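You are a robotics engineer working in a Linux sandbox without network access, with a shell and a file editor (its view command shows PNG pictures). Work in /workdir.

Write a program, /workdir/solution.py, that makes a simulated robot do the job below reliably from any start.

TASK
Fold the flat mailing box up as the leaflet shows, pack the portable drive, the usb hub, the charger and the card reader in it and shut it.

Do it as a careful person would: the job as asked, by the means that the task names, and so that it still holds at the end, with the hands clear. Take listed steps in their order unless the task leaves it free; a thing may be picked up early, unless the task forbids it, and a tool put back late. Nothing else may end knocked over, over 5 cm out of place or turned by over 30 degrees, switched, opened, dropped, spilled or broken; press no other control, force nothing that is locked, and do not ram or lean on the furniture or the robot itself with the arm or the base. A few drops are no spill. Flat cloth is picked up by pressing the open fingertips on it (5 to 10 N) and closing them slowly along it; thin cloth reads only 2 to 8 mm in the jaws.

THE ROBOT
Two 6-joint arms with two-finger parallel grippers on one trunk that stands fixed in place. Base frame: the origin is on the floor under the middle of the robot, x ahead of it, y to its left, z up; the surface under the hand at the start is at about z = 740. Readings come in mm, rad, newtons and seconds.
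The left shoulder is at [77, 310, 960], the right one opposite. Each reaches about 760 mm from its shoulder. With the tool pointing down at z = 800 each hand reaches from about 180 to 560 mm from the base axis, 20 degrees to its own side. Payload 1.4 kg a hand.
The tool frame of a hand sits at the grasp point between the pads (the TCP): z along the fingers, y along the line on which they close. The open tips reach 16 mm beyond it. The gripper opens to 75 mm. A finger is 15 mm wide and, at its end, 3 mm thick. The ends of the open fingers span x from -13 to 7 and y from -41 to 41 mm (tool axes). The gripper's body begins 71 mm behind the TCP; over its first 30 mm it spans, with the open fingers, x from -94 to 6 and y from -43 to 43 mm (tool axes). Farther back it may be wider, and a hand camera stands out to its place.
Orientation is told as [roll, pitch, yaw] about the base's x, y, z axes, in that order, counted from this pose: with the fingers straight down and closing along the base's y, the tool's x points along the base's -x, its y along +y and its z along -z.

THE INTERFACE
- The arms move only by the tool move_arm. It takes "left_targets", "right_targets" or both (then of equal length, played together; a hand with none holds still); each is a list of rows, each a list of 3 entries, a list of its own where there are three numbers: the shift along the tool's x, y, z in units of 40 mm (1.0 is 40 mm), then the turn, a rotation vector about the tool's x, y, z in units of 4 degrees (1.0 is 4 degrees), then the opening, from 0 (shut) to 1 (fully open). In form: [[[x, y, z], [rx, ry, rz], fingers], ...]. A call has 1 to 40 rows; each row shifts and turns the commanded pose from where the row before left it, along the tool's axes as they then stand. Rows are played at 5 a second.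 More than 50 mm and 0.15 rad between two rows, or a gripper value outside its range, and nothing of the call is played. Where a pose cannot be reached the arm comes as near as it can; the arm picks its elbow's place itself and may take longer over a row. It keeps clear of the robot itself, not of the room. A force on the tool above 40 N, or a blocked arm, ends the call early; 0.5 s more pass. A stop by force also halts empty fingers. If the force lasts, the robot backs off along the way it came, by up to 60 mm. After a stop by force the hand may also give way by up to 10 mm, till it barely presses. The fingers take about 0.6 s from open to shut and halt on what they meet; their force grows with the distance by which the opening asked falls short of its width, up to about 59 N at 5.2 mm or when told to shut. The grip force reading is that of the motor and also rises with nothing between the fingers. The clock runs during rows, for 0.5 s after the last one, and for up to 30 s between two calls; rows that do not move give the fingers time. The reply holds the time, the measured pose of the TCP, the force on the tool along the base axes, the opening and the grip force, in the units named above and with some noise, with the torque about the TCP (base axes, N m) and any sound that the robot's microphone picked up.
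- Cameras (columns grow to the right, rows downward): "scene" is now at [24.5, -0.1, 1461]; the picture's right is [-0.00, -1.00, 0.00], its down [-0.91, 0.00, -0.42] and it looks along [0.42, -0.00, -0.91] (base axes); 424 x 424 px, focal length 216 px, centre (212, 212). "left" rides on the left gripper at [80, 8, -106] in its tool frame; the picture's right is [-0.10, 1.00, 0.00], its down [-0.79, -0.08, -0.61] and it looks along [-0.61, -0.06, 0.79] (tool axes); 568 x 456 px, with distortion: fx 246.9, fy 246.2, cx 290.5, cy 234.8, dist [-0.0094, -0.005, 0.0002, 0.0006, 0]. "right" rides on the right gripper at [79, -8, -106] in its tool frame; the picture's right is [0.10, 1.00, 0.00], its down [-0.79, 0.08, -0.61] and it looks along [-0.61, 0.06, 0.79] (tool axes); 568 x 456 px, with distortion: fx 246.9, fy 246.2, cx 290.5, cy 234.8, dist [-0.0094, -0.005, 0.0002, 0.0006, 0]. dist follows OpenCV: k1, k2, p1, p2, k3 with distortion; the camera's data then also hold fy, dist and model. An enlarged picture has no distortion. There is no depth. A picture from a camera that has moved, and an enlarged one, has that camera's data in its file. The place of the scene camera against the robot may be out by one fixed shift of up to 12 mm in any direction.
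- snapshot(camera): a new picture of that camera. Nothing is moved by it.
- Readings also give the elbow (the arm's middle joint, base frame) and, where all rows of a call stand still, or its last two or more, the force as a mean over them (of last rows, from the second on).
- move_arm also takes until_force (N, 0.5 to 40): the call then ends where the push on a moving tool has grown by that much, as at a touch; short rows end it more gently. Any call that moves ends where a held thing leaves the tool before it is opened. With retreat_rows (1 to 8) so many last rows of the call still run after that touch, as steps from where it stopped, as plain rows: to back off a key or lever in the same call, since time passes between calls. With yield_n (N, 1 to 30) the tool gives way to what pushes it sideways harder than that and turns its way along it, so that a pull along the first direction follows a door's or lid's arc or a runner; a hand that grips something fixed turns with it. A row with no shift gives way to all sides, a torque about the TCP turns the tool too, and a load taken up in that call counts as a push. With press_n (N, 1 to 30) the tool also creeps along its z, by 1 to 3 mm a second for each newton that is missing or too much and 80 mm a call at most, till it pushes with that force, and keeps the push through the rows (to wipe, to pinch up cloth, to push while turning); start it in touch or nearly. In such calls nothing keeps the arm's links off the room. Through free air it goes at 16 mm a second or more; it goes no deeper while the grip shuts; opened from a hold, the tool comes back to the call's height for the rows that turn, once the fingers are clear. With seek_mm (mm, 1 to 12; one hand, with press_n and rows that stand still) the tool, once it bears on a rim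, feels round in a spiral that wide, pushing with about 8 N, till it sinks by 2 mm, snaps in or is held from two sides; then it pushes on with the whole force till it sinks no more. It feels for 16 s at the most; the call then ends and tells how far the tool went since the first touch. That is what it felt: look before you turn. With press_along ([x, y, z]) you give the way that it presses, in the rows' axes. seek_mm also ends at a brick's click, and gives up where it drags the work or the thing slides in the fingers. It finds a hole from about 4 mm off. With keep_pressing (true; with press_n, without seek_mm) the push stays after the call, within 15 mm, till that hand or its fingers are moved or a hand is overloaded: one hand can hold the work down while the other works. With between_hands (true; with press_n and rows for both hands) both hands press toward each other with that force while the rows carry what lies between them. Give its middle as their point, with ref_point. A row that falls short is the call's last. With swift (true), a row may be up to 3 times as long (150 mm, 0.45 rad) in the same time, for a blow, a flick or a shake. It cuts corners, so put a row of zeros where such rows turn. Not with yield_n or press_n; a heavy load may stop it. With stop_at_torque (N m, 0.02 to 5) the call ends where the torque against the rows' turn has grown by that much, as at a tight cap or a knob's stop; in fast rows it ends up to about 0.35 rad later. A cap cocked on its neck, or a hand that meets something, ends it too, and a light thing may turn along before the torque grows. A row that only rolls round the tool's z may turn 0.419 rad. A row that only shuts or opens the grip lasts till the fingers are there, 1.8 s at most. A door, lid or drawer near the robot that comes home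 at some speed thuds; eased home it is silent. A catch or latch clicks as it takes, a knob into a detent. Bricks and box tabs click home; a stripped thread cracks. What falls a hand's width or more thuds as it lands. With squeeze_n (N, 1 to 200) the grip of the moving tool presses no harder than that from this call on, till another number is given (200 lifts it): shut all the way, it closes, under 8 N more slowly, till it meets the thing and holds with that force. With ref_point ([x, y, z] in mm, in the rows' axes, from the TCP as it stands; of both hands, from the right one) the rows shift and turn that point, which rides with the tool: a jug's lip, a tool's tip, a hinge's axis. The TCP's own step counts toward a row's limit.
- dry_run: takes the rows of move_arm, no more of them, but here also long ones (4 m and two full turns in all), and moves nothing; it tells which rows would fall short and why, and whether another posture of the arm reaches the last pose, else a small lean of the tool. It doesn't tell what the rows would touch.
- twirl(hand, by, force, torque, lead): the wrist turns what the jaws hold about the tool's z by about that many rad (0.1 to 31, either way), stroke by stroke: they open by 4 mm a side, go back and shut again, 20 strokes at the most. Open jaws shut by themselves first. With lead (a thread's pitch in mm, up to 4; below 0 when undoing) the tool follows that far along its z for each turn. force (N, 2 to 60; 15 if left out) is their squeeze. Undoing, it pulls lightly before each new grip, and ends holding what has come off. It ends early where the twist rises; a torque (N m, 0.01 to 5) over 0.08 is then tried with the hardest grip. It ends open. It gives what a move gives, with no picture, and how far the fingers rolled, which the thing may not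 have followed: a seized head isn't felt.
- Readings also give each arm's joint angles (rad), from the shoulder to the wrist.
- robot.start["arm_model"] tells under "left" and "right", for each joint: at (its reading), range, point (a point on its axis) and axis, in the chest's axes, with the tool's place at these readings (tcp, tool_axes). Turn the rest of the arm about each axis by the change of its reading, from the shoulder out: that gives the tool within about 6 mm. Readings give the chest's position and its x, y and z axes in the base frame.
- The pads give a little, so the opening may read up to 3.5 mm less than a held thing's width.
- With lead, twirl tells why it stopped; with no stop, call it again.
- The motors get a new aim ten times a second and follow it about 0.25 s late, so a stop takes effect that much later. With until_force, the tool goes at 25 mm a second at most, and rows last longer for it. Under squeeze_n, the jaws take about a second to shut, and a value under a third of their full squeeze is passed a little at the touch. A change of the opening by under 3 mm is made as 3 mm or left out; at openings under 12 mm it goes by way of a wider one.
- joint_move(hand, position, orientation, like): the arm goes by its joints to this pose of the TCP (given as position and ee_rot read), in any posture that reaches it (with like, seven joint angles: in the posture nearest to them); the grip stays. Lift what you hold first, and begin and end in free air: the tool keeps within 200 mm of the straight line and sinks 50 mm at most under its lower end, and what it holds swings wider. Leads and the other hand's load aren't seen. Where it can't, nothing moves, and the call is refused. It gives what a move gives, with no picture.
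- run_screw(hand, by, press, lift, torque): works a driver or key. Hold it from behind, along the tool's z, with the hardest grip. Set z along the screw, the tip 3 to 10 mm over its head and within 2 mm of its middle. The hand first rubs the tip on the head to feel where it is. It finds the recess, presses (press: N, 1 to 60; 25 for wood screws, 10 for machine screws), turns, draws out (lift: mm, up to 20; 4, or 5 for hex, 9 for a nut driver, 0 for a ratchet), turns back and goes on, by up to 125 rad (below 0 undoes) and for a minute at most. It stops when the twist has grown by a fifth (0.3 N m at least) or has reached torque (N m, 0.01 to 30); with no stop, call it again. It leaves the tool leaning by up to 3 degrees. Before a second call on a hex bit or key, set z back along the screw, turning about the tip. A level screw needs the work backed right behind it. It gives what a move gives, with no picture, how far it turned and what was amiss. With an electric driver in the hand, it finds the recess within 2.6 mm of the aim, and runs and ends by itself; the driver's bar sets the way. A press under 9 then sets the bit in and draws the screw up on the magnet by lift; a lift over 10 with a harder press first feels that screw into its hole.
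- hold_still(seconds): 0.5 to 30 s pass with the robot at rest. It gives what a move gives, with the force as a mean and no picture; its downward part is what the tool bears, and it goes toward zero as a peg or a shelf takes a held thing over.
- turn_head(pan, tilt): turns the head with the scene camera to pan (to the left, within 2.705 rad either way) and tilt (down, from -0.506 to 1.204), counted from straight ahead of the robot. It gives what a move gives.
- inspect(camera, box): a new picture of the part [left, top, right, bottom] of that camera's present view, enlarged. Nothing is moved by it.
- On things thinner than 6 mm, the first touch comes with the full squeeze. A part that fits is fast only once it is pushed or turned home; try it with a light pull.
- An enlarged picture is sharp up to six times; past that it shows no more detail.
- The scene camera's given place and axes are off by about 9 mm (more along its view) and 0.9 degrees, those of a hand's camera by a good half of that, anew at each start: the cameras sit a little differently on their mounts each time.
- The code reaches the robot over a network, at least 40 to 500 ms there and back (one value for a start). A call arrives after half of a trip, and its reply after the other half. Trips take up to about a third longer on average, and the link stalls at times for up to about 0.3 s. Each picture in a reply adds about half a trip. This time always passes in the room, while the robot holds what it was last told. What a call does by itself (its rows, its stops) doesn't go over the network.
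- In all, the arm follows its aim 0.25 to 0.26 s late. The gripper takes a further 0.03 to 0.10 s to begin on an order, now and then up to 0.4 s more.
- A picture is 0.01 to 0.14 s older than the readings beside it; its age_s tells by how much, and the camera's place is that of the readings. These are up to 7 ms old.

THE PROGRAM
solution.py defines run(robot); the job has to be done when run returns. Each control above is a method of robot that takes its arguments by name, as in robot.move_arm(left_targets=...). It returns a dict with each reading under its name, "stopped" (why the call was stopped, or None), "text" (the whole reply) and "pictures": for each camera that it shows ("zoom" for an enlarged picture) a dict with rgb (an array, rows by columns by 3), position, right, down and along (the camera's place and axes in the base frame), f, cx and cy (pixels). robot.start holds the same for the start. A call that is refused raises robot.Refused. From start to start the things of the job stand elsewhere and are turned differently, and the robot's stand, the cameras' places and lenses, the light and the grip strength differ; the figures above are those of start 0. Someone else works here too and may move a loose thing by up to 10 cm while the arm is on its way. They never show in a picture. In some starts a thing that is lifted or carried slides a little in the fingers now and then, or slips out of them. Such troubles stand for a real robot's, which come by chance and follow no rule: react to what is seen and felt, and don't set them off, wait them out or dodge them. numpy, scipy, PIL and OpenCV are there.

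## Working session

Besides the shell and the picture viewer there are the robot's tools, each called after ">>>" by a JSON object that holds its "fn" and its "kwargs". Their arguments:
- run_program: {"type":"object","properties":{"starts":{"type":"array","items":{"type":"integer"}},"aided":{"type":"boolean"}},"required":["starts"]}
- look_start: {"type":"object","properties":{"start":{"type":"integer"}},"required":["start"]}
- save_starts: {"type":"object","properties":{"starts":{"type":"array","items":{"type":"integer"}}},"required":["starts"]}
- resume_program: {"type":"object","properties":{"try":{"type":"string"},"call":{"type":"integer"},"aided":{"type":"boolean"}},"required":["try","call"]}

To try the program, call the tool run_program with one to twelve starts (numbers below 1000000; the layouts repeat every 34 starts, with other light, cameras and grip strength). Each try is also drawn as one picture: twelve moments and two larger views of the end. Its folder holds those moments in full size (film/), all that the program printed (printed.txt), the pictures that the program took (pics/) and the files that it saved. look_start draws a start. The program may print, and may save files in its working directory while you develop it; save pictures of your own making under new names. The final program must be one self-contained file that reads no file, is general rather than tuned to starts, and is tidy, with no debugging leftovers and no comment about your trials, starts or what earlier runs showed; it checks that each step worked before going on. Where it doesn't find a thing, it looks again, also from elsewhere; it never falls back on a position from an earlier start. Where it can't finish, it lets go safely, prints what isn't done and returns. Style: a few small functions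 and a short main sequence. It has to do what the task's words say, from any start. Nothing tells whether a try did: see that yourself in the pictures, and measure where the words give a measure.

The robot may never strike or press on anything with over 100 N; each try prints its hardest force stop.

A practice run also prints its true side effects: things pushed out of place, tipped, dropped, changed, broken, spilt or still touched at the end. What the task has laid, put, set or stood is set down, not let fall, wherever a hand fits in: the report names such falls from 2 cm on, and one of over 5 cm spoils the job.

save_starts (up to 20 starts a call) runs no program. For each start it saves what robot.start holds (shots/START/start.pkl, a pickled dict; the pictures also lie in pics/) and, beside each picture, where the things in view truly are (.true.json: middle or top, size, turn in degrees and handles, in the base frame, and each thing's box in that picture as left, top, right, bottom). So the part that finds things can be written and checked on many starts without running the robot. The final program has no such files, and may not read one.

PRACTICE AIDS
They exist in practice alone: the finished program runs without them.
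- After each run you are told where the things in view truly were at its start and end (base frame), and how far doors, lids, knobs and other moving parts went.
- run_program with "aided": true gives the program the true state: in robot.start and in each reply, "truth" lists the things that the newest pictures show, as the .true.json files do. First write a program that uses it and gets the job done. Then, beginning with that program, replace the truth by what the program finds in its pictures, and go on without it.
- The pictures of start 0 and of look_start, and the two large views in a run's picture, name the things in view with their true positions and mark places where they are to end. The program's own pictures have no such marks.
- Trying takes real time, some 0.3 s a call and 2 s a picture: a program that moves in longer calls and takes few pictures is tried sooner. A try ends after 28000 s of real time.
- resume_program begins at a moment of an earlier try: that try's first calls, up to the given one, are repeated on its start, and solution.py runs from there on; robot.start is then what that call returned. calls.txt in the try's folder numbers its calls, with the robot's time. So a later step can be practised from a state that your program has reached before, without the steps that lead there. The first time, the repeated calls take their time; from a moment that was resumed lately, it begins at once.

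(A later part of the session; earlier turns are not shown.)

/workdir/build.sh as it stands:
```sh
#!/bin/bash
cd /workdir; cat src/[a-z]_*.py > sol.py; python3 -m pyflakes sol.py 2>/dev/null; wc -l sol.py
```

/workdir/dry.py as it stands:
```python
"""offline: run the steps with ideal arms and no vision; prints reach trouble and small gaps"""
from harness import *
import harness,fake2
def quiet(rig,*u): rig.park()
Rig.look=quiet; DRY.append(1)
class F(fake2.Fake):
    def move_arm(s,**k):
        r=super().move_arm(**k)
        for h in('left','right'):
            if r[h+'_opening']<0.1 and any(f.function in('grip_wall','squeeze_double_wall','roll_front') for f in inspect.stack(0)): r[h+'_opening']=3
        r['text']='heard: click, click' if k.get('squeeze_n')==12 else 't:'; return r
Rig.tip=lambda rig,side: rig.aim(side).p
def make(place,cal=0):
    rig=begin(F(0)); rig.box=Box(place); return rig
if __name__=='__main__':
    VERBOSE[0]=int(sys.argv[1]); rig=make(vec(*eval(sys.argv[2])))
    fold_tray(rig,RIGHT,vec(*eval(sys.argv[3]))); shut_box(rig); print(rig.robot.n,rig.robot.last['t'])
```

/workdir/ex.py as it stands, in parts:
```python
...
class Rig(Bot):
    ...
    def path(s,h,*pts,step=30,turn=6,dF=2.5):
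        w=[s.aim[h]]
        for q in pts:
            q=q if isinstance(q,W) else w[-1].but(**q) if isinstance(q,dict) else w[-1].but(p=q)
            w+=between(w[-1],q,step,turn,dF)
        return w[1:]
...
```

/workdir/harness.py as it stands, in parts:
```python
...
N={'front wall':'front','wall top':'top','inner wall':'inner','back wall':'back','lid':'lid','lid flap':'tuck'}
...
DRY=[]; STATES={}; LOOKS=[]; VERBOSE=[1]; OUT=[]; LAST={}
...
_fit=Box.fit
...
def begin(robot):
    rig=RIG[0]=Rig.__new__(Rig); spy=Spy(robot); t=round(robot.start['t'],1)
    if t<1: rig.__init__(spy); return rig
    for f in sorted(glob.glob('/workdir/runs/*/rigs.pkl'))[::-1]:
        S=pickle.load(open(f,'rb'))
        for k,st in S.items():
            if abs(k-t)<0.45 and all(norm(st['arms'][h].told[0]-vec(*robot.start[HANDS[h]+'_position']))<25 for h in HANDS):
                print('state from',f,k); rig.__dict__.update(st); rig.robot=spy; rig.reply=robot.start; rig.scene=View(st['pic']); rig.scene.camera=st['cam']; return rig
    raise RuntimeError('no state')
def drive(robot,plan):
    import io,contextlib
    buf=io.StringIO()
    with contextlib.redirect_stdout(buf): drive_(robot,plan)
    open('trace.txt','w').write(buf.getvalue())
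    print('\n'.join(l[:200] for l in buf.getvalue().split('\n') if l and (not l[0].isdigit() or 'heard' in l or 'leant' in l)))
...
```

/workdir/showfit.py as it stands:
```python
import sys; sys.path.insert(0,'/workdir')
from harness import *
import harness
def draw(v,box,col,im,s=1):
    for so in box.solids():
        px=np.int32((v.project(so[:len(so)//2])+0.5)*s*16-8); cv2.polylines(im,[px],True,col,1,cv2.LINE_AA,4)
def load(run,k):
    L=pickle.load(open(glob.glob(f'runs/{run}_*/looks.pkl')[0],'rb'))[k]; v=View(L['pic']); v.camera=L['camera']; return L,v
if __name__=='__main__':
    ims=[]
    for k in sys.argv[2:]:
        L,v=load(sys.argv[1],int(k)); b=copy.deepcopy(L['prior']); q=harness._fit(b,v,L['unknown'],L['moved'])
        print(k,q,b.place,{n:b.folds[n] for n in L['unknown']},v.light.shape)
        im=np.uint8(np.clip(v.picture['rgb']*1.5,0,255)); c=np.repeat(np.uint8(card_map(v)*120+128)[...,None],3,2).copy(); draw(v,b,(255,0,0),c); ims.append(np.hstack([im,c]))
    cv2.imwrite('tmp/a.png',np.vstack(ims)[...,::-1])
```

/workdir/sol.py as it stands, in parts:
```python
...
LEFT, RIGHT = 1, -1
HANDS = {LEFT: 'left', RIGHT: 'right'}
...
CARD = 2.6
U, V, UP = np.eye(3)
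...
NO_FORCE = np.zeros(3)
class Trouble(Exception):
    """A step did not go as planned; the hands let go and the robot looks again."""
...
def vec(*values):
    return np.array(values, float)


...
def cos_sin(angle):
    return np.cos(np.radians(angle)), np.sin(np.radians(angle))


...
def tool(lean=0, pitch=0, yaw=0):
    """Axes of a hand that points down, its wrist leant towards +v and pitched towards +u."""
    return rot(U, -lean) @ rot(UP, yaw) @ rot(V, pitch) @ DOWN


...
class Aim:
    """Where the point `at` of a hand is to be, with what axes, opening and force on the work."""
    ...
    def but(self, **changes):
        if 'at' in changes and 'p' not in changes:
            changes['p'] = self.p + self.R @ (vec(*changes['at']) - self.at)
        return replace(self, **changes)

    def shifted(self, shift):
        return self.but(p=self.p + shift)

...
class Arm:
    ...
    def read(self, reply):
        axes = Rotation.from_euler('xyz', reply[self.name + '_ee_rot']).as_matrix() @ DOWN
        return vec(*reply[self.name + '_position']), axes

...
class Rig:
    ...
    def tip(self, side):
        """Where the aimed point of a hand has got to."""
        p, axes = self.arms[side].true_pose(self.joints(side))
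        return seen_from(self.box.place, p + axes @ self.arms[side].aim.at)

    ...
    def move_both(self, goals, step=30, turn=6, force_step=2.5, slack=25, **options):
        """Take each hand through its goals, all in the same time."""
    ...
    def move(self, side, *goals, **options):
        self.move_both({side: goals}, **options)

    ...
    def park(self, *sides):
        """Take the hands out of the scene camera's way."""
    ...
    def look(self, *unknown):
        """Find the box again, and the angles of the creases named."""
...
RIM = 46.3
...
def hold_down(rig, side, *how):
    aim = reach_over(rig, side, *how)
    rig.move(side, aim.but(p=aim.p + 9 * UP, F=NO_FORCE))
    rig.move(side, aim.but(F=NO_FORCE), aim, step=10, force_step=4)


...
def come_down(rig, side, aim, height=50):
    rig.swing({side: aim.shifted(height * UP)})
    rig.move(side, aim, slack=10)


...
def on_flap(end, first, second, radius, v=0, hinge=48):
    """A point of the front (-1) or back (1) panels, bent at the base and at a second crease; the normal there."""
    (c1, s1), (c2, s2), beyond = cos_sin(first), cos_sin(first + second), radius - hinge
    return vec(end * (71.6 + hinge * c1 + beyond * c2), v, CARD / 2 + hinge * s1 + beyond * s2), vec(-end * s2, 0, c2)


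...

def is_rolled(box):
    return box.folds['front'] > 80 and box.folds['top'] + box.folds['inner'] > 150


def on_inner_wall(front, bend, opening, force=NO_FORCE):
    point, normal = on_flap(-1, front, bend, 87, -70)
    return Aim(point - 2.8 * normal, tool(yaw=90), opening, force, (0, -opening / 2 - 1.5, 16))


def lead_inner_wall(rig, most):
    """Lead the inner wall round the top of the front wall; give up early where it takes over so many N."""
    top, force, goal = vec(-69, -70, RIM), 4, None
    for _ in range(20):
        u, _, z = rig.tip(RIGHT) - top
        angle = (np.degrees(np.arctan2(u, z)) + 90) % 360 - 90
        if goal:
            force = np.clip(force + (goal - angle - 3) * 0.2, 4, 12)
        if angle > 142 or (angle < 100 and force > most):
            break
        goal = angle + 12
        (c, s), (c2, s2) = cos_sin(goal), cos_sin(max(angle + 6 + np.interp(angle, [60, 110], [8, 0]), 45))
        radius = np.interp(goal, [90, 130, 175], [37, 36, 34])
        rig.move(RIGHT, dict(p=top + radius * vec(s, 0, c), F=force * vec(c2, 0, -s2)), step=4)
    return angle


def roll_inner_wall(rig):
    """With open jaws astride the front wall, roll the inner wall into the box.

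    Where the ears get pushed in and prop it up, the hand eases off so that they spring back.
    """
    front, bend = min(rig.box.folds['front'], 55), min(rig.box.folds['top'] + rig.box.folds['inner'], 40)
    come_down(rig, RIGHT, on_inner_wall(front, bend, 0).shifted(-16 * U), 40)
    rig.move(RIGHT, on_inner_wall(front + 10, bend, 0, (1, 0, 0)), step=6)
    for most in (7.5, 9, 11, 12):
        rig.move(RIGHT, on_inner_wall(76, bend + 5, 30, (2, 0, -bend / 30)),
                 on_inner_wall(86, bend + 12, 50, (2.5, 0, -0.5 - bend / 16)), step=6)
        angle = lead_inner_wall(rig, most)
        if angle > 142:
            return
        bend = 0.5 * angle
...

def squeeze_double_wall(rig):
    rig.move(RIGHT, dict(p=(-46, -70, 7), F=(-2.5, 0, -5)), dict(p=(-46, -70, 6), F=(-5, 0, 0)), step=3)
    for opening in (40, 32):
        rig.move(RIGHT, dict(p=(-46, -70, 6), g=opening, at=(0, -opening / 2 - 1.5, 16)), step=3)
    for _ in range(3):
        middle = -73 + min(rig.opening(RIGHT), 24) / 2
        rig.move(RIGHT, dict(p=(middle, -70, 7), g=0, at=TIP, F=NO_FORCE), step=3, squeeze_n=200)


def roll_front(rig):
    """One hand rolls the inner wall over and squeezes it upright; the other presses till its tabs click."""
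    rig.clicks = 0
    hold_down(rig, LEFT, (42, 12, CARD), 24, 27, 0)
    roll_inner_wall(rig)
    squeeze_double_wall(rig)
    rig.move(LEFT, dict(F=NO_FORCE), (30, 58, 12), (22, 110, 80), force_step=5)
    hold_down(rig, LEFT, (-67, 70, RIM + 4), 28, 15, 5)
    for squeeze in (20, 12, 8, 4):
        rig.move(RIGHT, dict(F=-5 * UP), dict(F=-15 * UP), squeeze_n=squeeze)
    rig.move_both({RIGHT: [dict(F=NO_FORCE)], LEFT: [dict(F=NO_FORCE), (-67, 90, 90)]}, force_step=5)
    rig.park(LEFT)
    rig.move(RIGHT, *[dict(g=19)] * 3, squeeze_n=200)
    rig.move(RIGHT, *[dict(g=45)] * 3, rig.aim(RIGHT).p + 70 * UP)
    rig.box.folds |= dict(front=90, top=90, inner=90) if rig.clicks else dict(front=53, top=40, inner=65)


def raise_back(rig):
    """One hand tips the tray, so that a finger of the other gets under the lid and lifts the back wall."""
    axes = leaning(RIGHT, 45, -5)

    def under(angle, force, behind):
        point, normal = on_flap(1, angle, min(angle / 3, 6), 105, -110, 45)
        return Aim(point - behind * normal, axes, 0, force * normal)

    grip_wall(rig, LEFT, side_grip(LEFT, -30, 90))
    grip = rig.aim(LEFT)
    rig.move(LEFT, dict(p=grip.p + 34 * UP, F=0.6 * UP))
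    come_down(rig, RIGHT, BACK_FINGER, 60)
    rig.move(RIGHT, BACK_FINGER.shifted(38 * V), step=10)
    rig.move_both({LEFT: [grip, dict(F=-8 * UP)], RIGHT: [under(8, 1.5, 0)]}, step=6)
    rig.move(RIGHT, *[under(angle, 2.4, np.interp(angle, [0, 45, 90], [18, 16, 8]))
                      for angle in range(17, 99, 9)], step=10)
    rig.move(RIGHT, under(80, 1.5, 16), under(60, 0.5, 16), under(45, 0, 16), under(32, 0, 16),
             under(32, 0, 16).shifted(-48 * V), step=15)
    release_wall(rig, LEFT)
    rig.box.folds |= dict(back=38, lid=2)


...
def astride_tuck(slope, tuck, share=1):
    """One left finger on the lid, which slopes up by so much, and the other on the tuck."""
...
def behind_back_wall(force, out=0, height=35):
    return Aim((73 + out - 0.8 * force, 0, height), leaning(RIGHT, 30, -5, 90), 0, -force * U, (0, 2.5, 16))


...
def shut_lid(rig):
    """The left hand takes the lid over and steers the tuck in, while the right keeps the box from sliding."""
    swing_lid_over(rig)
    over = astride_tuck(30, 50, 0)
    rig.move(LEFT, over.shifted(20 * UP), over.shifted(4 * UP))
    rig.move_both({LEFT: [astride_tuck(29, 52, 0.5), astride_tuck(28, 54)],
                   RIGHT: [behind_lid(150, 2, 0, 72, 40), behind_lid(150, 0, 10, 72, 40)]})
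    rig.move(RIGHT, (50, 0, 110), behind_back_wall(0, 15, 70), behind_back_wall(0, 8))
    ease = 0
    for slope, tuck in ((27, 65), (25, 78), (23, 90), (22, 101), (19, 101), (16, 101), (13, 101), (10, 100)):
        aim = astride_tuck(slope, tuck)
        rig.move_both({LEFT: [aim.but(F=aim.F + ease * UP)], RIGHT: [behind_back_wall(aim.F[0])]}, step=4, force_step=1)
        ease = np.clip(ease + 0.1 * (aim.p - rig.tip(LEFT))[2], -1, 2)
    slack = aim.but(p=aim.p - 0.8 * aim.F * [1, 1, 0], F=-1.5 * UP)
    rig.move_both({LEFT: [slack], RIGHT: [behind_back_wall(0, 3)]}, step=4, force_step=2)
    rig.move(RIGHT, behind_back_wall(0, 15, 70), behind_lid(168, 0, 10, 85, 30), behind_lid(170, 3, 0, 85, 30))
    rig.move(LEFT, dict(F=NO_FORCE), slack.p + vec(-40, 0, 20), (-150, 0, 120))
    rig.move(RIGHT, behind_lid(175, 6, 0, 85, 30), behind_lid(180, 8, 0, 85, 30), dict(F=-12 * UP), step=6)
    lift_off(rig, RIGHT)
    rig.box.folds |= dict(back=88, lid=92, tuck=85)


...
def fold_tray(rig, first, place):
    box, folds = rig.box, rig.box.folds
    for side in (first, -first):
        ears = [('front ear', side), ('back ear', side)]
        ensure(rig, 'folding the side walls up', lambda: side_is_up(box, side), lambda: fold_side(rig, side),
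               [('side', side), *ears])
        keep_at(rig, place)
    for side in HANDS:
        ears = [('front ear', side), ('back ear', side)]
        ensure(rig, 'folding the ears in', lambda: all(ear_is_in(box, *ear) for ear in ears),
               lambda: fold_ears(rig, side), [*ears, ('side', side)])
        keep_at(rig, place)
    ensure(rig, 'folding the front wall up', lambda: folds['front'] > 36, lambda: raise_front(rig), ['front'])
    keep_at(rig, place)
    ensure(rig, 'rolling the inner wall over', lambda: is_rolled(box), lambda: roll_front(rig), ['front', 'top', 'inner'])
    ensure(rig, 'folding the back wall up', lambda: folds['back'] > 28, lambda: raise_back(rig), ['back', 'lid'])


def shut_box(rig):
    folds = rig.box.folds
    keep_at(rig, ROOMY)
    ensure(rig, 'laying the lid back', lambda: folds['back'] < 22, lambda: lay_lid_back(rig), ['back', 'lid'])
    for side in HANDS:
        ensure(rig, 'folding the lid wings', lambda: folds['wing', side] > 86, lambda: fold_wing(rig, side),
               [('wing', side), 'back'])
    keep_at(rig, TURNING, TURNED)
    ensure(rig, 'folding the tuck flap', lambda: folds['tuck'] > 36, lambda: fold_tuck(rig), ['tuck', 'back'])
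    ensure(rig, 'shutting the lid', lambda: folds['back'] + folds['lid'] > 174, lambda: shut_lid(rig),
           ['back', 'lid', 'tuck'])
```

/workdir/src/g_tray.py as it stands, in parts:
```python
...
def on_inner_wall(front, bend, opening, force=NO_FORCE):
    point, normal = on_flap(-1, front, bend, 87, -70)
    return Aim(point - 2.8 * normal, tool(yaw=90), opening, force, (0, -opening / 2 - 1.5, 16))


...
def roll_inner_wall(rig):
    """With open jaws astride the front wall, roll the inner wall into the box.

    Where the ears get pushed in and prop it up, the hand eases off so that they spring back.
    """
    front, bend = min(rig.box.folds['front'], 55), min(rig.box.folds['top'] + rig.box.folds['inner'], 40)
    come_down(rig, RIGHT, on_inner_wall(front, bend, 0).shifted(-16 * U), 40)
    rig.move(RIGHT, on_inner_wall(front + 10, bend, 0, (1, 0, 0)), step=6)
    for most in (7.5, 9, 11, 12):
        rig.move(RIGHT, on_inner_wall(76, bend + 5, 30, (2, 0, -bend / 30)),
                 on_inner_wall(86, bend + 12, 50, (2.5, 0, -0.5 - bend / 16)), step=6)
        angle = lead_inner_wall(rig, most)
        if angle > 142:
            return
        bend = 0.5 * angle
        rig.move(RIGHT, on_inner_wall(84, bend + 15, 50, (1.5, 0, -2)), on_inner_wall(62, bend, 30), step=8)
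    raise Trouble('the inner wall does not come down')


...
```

View /workdir/tmp/a.png

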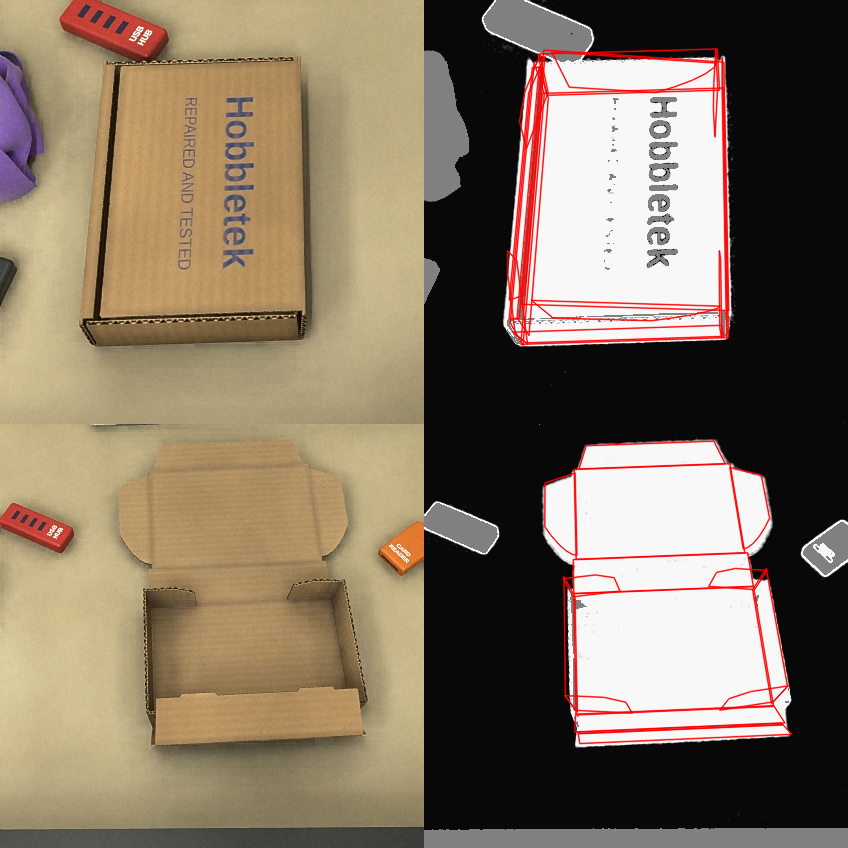

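```bash
cd /workdir && cat > tmp/t.py <<'E'
import sys; sys.path.insert(0,'/workdir')
from showfit import *
L,v=load('072',4); b=copy.deepcopy(L['prior']); print(b.folds)
for k in b.folds:
    if isinstance(k,tuple) and k[0]!='wing': b.folds[k]=90
q=harness._fit(b,v,L['unknown'],False); print(q,b.place,L['place'],{n:b.folds[n] for n in L['unknown']})
im=cv2.resize(np.uint8(np.clip(v.picture['rgb']*1.5,0,255)),None,fx=2,fy=2); draw(v,b,(255,0,0),im,2); cv2.imwrite('tmp/a.png',im[...,::-1])
E
python3 tmp/t.py
```

```text
{'base': 0.0, 'front': np.float64(90.0), 'top': np.float64(90.0), 'inner': np.float64(90.0), 'back': np.float64(88.0), 'lid': np.float64(83.5), 'tuck': np.float64(72.5), ('side', 1): np.float64(77.5), ('front ear', 1): np.float64(80.0), ('back ear', 1): np.float64(92.5), ('wing', 1): np.float64(100.0), ('side', -1): np.float64(80.0), ('front ear', -1): np.float64(80.0), ('back ear', -1): np.float64(89.5), ('wing', -1): np.float64(93.5)}
0.7778588163150075 [376. 104. -88.] [373.  96. -88.] {'back': np.float64(87.5), 'lid': np.float64(85.0), 'tuck': np.float64(70.5)}
```

View /workdir/tmp/a.png

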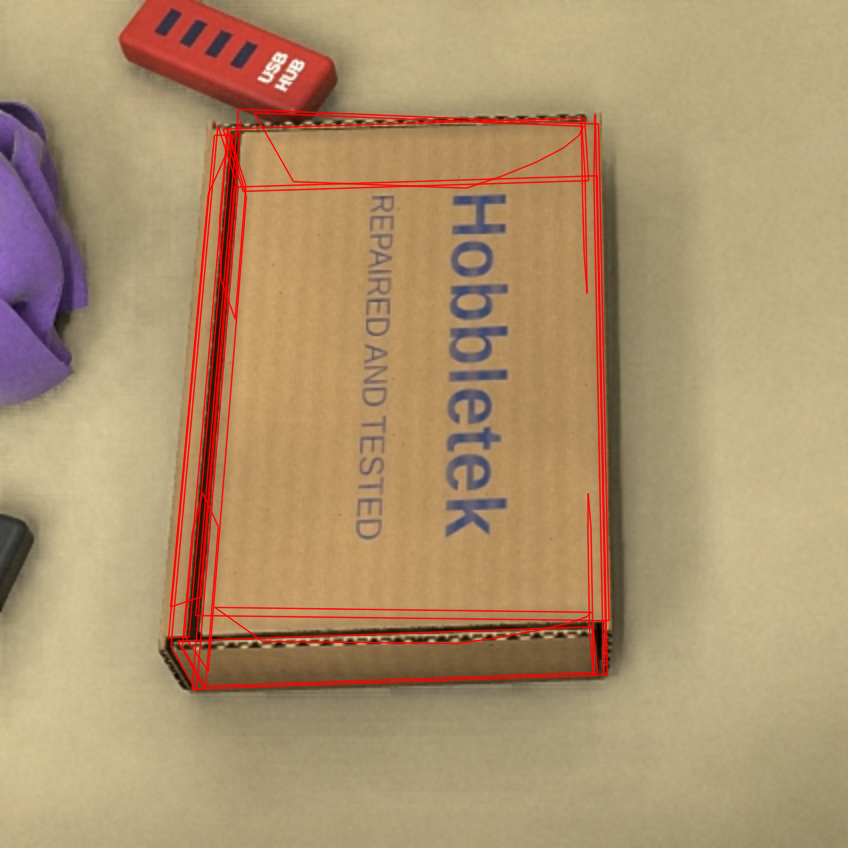

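```bash
cd /workdir && python3 - <<'E'
s=open('src/g_tray.py').read()
a=s.index('def is_rolled'); b=s.index('def squeeze_double_wall')
new='''def is_rolled(box):
    return box.folds['front'] > 72 and box.folds['top'] + box.folds['inner'] > 150


def on_inner_wall(front, bend, opening, force=NO_FORCE):
    point, normal = on_flap(-1, front, bend, 87 - 5 * (bend > 90), -70)
    return Aim(point - 2.8 * normal, tool(yaw=90), opening, force, (0, -opening / 2 - 1.5, 16))


def lead_inner_wall(rig, most):
    """Lead the inner wall round the top of the front wall, unless that takes over so many N."""
    top, force, goal = vec(-69, -70, RIM), 4, None
    for _ in range(20):
        u, _, z = rig.tip(RIGHT) - top
        angle = (np.degrees(np.arctan2(u, z)) + 90) % 360 - 90
        rig.box.folds |= dict(front=52, top=min(angle / 2, 40), inner=max(angle - 85, 0))
        if goal:
            force = np.clip(force + (goal - angle - 3) * 0.2, 4, 12)
        if angle > 142 or (angle < 100 and force > most):
            break
        goal = angle + 12
        c, s = cos_sin(goal)
        c2, s2 = cos_sin(max(angle + 6 + np.interp(angle, [60, 110], [8, 0]), 45))
        radius = np.interp(goal, [90, 130, 175], [37, 36, 34])
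        rig.move(RIGHT, dict(p=top + radius * vec(s, 0, c), F=force * vec(c2, 0, -s2)), step=4)
    return angle > 142


def roll_inner_wall(rig):
    """With open jaws astride the front wall, roll the inner wall into the box.

    Where the ears get pushed in and prop it up, the hand eases off so that they spring back.
    """
    folds = rig.box.folds
    front, bend = min(folds['front'], 55), min(folds['top'] + folds['inner'], 105)
    if bend < 70:
        come_down(rig, RIGHT, on_inner_wall(front, bend, 0).shifted(-16 * U), 40)
        rig.move(RIGHT, on_inner_wall(front + 10, bend, 0, U), step=6)
    else:
        come_down(rig, RIGHT, on_inner_wall(front, bend, 38).shifted(15 * UP), 40)
        bend = 125
        rig.move(RIGHT, on_inner_wall(front, bend, 38, -2 * UP), step=6)
    for most in (7, 9, 11, 12):
        down = min(bend, 45) / 16 * UP
        rig.move(RIGHT, on_inner_wall(76, bend + 5, 34, 2 * U - down / 2),
                 on_inner_wall(86, bend + 12, 50, 2.5 * U - down), step=6)
        if lead_inner_wall(rig, most):
            return
        bend = folds['top'] + folds['inner']
        rig.move(RIGHT, on_inner_wall(84, bend + 15, 50, (1.5, 0, -2)), on_inner_wall(62, bend, 30), step=8)
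    raise Trouble('the inner wall does not come down')


'''
s=s[:a]+new+s[b:]
a=s.index('def roll_front'); b=s.index('def raise_back')
new='''def roll_front(rig):
    """One hand rolls the inner wall over and squeezes it upright; the other presses till its tabs click."""
    rig.clicks = 0
    hold_down(rig, LEFT, (42, 12, CARD), 24, 27, 0)
    roll_inner_wall(rig)
    squeeze_double_wall(rig)
    rig.move(LEFT, dict(F=NO_FORCE), (30, 58, 12), (22, 110, 80), force_step=5)
    hold_down(rig, LEFT, (-67, 70, RIM + 4), 28, 15, 5)
    for squeeze in (20, 12, 8):
        rig.move(RIGHT, dict(F=-5 * UP), dict(F=-15 * UP), squeeze_n=squeeze)
    rig.move_both({RIGHT: [dict(F=NO_FORCE)], LEFT: [dict(F=NO_FORCE), (-67, 90, 90)]}, force_step=5)
    rig.park(LEFT)
    rig.move(RIGHT, *[dict(g=19)] * 3, squeeze_n=200)
    rig.move(RIGHT, *[dict(g=45 if rig.clicks else 75)] * 3, rig.aim(RIGHT).p + 70 * UP)
    if rig.clicks:
        walls = ['front', 'top', 'inner', *itertools.product(('side', 'front ear'), HANDS)]
        rig.box.folds |= dict.fromkeys(walls, 90)


'''
s=s[:a]+new+s[b:]
open('src/g_tray.py','w').write(s)
s=open('src/j_main.py').read()
s=s.replace("lambda: roll_front(rig), ['front', 'top', 'inner'])","lambda: roll_front(rig), ['front'])").replace("folds['lid'] > 174","folds['lid'] > 167").replace("['back', 'lid', 'tuck'])","['back', 'lid'])")
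open('src/j_main.py','w').write(s)
s=open('src/i_lid.py').read()
a=s.index("    ease = 0\n"); b=s.index("    slack = aim.but")
s=s[:a]+'''    ease = np.zeros(3)
    for slope, tuck in ((27, 65), (25, 78), (23, 90), (22, 101), (19, 101), (16, 101), (13, 97), (10, 92)):
        aim = astride_tuck(slope, tuck)
        rig.move_both({LEFT: [aim.but(F=aim.F + ease)], RIGHT: [behind_back_wall(aim.F[0] + ease[0])]},
                      step=4, force_step=1)
        lag = {side: rig.aim(side).p - rig.tip(side) for side in HANDS}
        ease = np.clip(ease + vec(0.15 * (lag[LEFT] - lag[RIGHT])[0], 0, 0.1 * lag[LEFT][2]), -2, 2)
'''+s[b:]
open('src/i_lid.py','w').write(s)
E
./build.sh;  python3 dry.py 1 350,-32,0 350,-30,0 > tmp/dry.txt; tail -1 tmp/dry.txt; grep -n inspect runs/068_start0/calls.txt | tail -5;  cat > solution.py <<'E'
import sys; sys.path.insert(0,'/workdir')
from harness import *
import sol
def plan(rig):
    rig.box.folds|=dict(front=52,top=40,inner=60); rig.box.place=vec(364,-55,3)
    rig.look('front')
    roll_front(rig)
    rig.look('front')
def run(robot): drive(robot,plan)
E
```

```text
1372 sol.py
248 571.3999999999994
270:270 511.0 s inspect
330:330 611.4 s inspect
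331:331 612.5 s inspect
343:343 640.4 s inspect
356:356 670.5 s inspect
```

>>> {"fn": "resume_program", "kwargs": {"try": "068_start0", "call": 331, "aided": true}}

```text
start 0: the program crashed; ended at 613 s after 0 calls; force stops 1, the hardest at 40 N; side effects: none; picture: runs/073_start0/film.png
truly, at the start (base frame, mm): flat mailing box middle [350.0, -32.0, 741.0], turned -90.0 degrees; portable drive middle [295.0, 263.0, 748.0], turned -107.0 degrees; flat mailing box inside top [352.0, -32.0, 743.0], turned -90.0 degrees; usb hub middle [529.0, 177.0, 749.0], turned -27.0 degrees; charger middle [278.0, -281.0, 750.0], turned 28.0 degrees; card reader middle [498.0, -258.0, 748.0], turned -143.0 degrees; key brush middle [245.0, 445.0, 781.0], turned -90.0 degrees; lens pen middle [245.0, 505.0, 773.0], turned -90.0 degrees; flat mailing box right side middle [350.0, -156.0, 741.0], turned to 0.0 degrees (shut 90.0, open 0.0); flat mailing box right front ear middle [253.0, -156.0, 741.0], turned to -0.0 degrees (shut 90.0, open 0.0); air bulb middle [245.0, 385.0, 784.0], turned -90.0 degrees; flat mailing box front wall middle [256.0, -32.0, 741.0], turned to -0.0 degrees (shut 90.0, open 0.0); flat mailing box wall top middle [230.0, -32.0, 741.0], turned to -0.0 degrees (shut 90.0, open 0.0); flat mailing box inner wall middle [205.0, -32.0, 741.0], turned to 0.0 degrees (shut 90.0, open 0.0); flat mailing box right back ear middle [444.0, -156.0, 741.0], turned to 0.0 degrees (shut 90.0, open 0.0); flat mailing box back wall middle [445.0, -32.0, 741.0], turned to -0.0 degrees (shut 90.0, open 0.0)
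truly, at the end (base frame, mm): flat mailing box middle [360.0, -63.0, 741.0], turned -87.0 degrees; portable drive middle [295.0, 263.0, 748.0], turned -107.0 degrees; flat mailing box inside top [362.0, -63.0, 743.0], turned -87.0 degrees; usb hub middle [529.0, 177.0, 749.0], turned -27.0 degrees; charger middle [278.0, -281.0, 750.0], turned 28.0 degrees; card reader middle [498.0, -258.0, 748.0], turned -143.0 degrees; key brush middle [245.0, 445.0, 781.0], turned -90.0 degrees; air bulb middle [245.0, 385.0, 784.0], turned -90.0 degrees; lens pen middle [245.0, 505.0, 773.0], turned -90.0 degrees; purple cloth middle [446.0, 296.0, 760.0], its own corners [[392.0, 222.0, 742.0], [460.0, 269.0, 741.0], [571.0, 291.0, 741.0], [341.0, 377.0, 741.0]], 31% lying open; flat mailing box right front ear middle [292.0, -143.0, 768.0], turned to 81.6 degrees (shut 90.0, open 0.0); flat mailing box right side middle [365.0, -168.0, 764.0], turned to 82.3 degrees (shut 90.0, open 0.0); kit tray middle [426.0, 540.0, 753.0], turned -90.0 degrees; flat mailing box inner wall middle [280.0, -67.0, 795.0], turned to 70.7 degrees (shut 90.0, open 0.0); flat mailing box right back ear middle [432.0, -139.0, 767.0], turned to 90.9 degrees (shut 90.0, open 0.0); flat mailing box wall top middle [261.0, -68.0, 781.0], turned to 27.4 degrees (shut 90.0, open 0.0)
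truly, parts that move: flat mailing box right side turns from 90 (shut) to 0 (open) degrees: 0 at the start, 0 to 87.9 on the way, 82.3 at the end; flat mailing box right front ear turns from 90 (shut) to 0 (open) degrees: -0 at the start, -0 to 99.3 on the way, 81.6 at the end; flat mailing box front wall turns from 90 (shut) to 0 (open) degrees: -0 at the start, -0 to 91.9 on the way, 52.6 at the end; flat mailing box wall top turns from 90 (shut) to 0 (open) degrees: -0 at the start, -0 to 60.9 on the way, 27.4 at the end; flat mailing box inner wall turns from 90 (shut) to 0 (open) degrees: 0 at the start, 0 to 123.1 on the way, 70.7 at the end; flat mailing box right back ear turns from 90 (shut) to 0 (open) degrees: 0 at the start, 0 to 91.5 on the way, 90.9 at the end; flat mailing box back wall turns from 90 (shut) to 0 (open) degrees: -0 at the start, -0.1 to 14.9 on the way, 5.8 at the end; flat mailing box left back ear turns from 90 (shut) to 0 (open) degrees: 93.5 at the start, 92.9 to 93.5 on the way, 92.9 at the end
Traceback (most recent call last):
  File "solution.py", line 9, in run
    def run(robot): drive(robot,plan)
                    ~~~~~^^^^^^^^^^^^
  File "/workdir/harness.py", line 81, in drive
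    with contextlib.redirect_stdout(buf): drive_(robot,plan)
                                          ~~~~~~^^^^^^^^^^^^
  File "/workdir/harness.py", line 85, in drive_
    rig=begin(robot); t0=time.time()
  File "/workdir/harness.py", line 77, in begin
    raise RuntimeError('no state')
RuntimeError: no state
```

```bash
cd /workdir && python3 - <<'E'
s=open('harness.py').read()
s=s.replace("        for k,st in S.items():\n            if abs(k-t)<0.45","        for k,st in sorted(S.items(),key=lambda x:abs(x[0]-t)):\n            if abs(k-t)<2.5")
s=s.replace("    for f in sorted(glob.glob('/workdir/runs/*/rigs.pkl'))[::-1]:","    for f in sorted(glob.glob(f'/workdir/runs/{FROM[0]}*/rigs.pkl'))[::-1]:").replace("DRY=[];","FROM=['']; DRY=[];")
open('harness.py','w').write(s)
E
sed -i "s/^import sol$/FROM[0]='068'/" solution.py
```

```text
(no output)
```

>>> {"fn": "resume_program", "kwargs": {"try": "068_start0", "call": 331, "aided": true}}

```text
start 0: the program ran to its end; ended at 645 s after 17 calls; force stops 0; side effects: parcel is still touched; parcel front is still touched; picture: runs/074_start0/film.png
truly, at the start (base frame, mm): flat mailing box middle [350.0, -32.0, 741.0], turned -90.0 degrees; portable drive middle [295.0, 263.0, 748.0], turned -107.0 degrees; flat mailing box inside top [352.0, -32.0, 743.0], turned -90.0 degrees; usb hub middle [529.0, 177.0, 749.0], turned -27.0 degrees; charger middle [278.0, -281.0, 750.0], turned 28.0 degrees; card reader middle [498.0, -258.0, 748.0], turned -143.0 degrees; key brush middle [245.0, 445.0, 781.0], turned -90.0 degrees; lens pen middle [245.0, 505.0, 773.0], turned -90.0 degrees; flat mailing box right side middle [350.0, -156.0, 741.0], turned to 0.0 degrees (shut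 90.0, open 0.0); flat mailing box right front ear middle [253.0, -156.0, 741.0], turned to -0.0 degrees (shut 90.0, open 0.0); air bulb middle [245.0, 385.0, 784.0], turned -90.0 degrees; flat mailing box front wall middle [256.0, -32.0, 741.0], turned to -0.0 degrees (shut 90.0, open 0.0); flat mailing box wall top middle [230.0, -32.0, 741.0], turned to -0.0 degrees (shut 90.0, open 0.0); flat mailing box inner wall middle [205.0, -32.0, 741.0], turned to 0.0 degrees (shut 90.0, open 0.0); flat mailing box right back ear middle [444.0, -156.0, 741.0], turned to 0.0 degrees (shut 90.0, open 0.0); flat mailing box back wall middle [445.0, -32.0, 741.0], turned to -0.0 degrees (shut 90.0, open 0.0)
truly, at the end (base frame, mm): flat mailing box middle [362.0, -66.0, 741.0], turned -88.0 degrees; portable drive middle [295.0, 263.0, 748.0], turned -107.0 degrees; flat mailing box inside top [364.0, -66.0, 743.0], turned -88.0 degrees; usb hub middle [529.0, 177.0, 749.0], turned -27.0 degrees; charger middle [278.0, -281.0, 750.0], turned 28.0 degrees; card reader middle [498.0, -258.0, 748.0], turned -143.0 degrees; flat mailing box right front ear middle [288.0, -148.0, 768.0], turned to 70.1 degrees (shut 90.0, open 0.0); flat mailing box back wall middle [456.0, -62.0, 744.0], turned to 5.7 degrees (shut 90.0, open 0.0); flat mailing box left back ear middle [426.0, 15.0, 766.0], turned to 92.9 degrees (shut 90.0, open 0.0); flat mailing box front wall middle [271.0, -70.0, 753.0], turned to 29.5 degrees (shut 90.0, open 0.0); flat mailing box wall top middle [250.0, -71.0, 767.0], turned to 34.0 degrees (shut 90.0, open 0.0); flat mailing box inner wall middle [264.0, -70.0, 786.0], turned to 70.6 degrees (shut 90.0, open 0.0); flat mailing box left side middle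 [358.0, 37.0, 764.0], turned to 84.8 degrees (shut 90.0, open 0.0); flat mailing box right side middle [366.0, -171.0, 764.0], turned to 81.1 degrees (shut 90.0, open 0.0); flat mailing box right back ear middle [433.0, -143.0, 767.0], turned to 90.9 degrees (shut 90.0, open 0.0); flat mailing box left front ear middle [286.0, 6.0, 766.0], turned to 80.6 degrees (shut 90.0, open 0.0)
truly, parts that move: flat mailing box right side turns from 90 (shut) to 0 (open) degrees: 0 at the start, 0 to 92.1 on the way, 81.1 at the end; flat mailing box right front ear turns from 90 (shut) to 0 (open) degrees: -0 at the start, -0 to 104.9 on the way, 70.1 at the end; flat mailing box front wall turns from 90 (shut) to 0 (open) degrees: -0 at the start, -0 to 68.6 on the way, 29.5 at the end; flat mailing box wall top turns from 90 (shut) to 0 (open) degrees: -0 at the start, -0 to 39.1 on the way, 34 at the end; flat mailing box inner wall turns from 90 (shut) to 0 (open) degrees: 0 at the start, 0 to 88.3 on the way, 70.6 at the end; flat mailing box right back ear turns from 90 (shut) to 0 (open) degrees: 0 at the start, 0 to 90.9 on the way, 90.9 at the end; flat mailing box back wall turns from 90 (shut) to 0 (open) degrees: -0 at the start, -0 to 5.8 on the way, 5.7 at the end; flat mailing box left back ear turns from 90 (shut) to 0 (open) degrees: 92.9 at the start, 92.9 to 92.9 on the way, 92.9 at the end
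state from /workdir/runs/068_start0/rigs.pkl 611.2
ENDED Trouble('the right hand is not where it should be') [('plan', 7), ('roll_front', 1136), ('squeeze_double_wall', 1123), ('move', 566), ('move_both', 563)]
end t=645 calls=17 real=63 cpu=2
```

```bash
cd /workdir && cut -c1-150 runs/074_start0/trace.txt
```

```text
state from /workdir/runs/068_start0/rigs.pkl 611.2
1 t612 LOOK q0.56 [366.  -54.2   2.8] true-[-6.  -8.8  0.2] FW=49(nan) 0.4s
2 reach_over:856 LBE=93 BW=6 LS=85 RBE=91 IW=71 LFE=83 FW=53 RS=82 WT=27 @360,-63,3 dri:295,263,8,y-107 hub:529,177,9,y-27 cha:278,-281,10,y28 rea:498
3 hold_down:862 l[43 14 11] lag[-1 -2 1] F[0 -1 0]  
4 hold_down:863 l[42 19 -1] lag[0 -7 3] F[-3 5 28]  
5 come_down:871 RFE=82 
6 come_down:872 r[-76 -70 71] lag[1 0 1] F[1 0 1] o37.8  
7 roll_inner_wall:1110 r[-69 -71 49] lag[0 1 -5] F[-2 0 7] o37.8 RFE=86 IW=83 WT=38 FW=54 LS=88 RS=88 LFE=86 
8 roll_inner_wall:1113 r[-55 -72 45] lag[7 2 -17] F[-6 2 20] o49.5 RFE=105 FW=68 LS=92 RS=92 LFE=104 
9 lead_inner_wall:1093 r[-55 -72 46] lag[21 2 -9] F[-4 2 14] o49.8 @361,-65,2 
10 lead_inner_wall:1093 r[-55 -72 45] lag[21 2 -8] F[-4 1 16] o49.8  
11 roll_inner_wall:1118 r[-84 -70 82] lag[1 0 0] F[2 1 0] o30.3 RFE=82 IW=71 WT=34 LS=85 FW=53 LFE=84 RS=82 
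12 roll_inner_wall:1113 r[-30 -64 71] lag[-13 -6 2] F[-1 -1 0] o50.1  
13 lead_inner_wall:1093 r[-29 -67 55] lag[-5 -3 5] F[-1 0 0] o50.1  
14 lead_inner_wall:1093 r[-39 -68 43] lag[7 -2 3] F[-1 1 6] o50.4 RFE=78 IW=80 FW=36 WT=38 RS=84 LFE=81 
15 lead_inner_wall:1093 r[-53 -70 28] lag[19 0 7] F[-1 0 2] o50.1 RFE=75 IW=88 FW=15 GAP35
16 lead_inner_wall:1093 r[-74 -76 8] lag[22 6 8] F[0 0 1] o50.1 RFE=71 FW=30 WT=34 IW=71 RS=82 
17 squeeze_double_wall:1123 r[-71 -77 4] lag[25 7 2] F[0 0 4] o50.1  
ENDED Trouble('the right hand is not where it should be') [('plan', 7), ('roll_front', 1136), ('squeeze_double_wall', 1123), ('move', 566), ('move_bot
end t=645 calls=17 real=63 cpu=2
```

```bash
cd /workdir && python3 - <<'E'
s=open('src/g_tray.py').read()
a=s.index("    front, bend = min(folds['front'], 55)"); b=s.index("    for most in (7, 9")
s=s[:a]+'''    front, bend = min(folds['front'], 55), min(folds['top'] + folds['inner'], 40)
    come_down(rig, RIGHT, on_inner_wall(front, bend, 0).shifted(-16 * U), 40)
    rig.move(RIGHT, on_inner_wall(front + 10, bend, 0, U), step=6)
'''+s[b:]
s=s.replace("87 - 5 * (bend > 90), -70)","87, -70)").replace("""        down = min(bend, 45) / 16 * UP
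        rig.move(RIGHT, on_inner_wall(76, bend + 5, 34, 2 * U - down / 2),
                 on_inner_wall(86, bend + 12, 50, 2.5 * U - down), step=6)""","""        rig.move(RIGHT, on_inner_wall(76, bend + 5, 30, (2, 0, -bend / 30)),
                 on_inner_wall(86, bend + 12, 50, (2.5, 0, -0.5 - bend / 16)), step=6)""")
s=s.replace("""    for squeeze in (20, 12, 8):
        rig.move(RIGHT, dict(F=-5 * UP), dict(F=-15 * UP), squeeze_n=squeeze)
""","""    for tries, squeeze in enumerate((20, 12, 8) + (200, 20, 12, 8, 4) * 2):
        if tries < 3 or rig.clicks < 2:
            rig.move(RIGHT, dict(F=-5 * UP), dict(F=-15 * UP), squeeze_n=squeeze)
""")
open('src/g_tray.py','w').write(s)
E
./build.sh; python3 lay.py 0 20
```

```text
1367 sol.py
```

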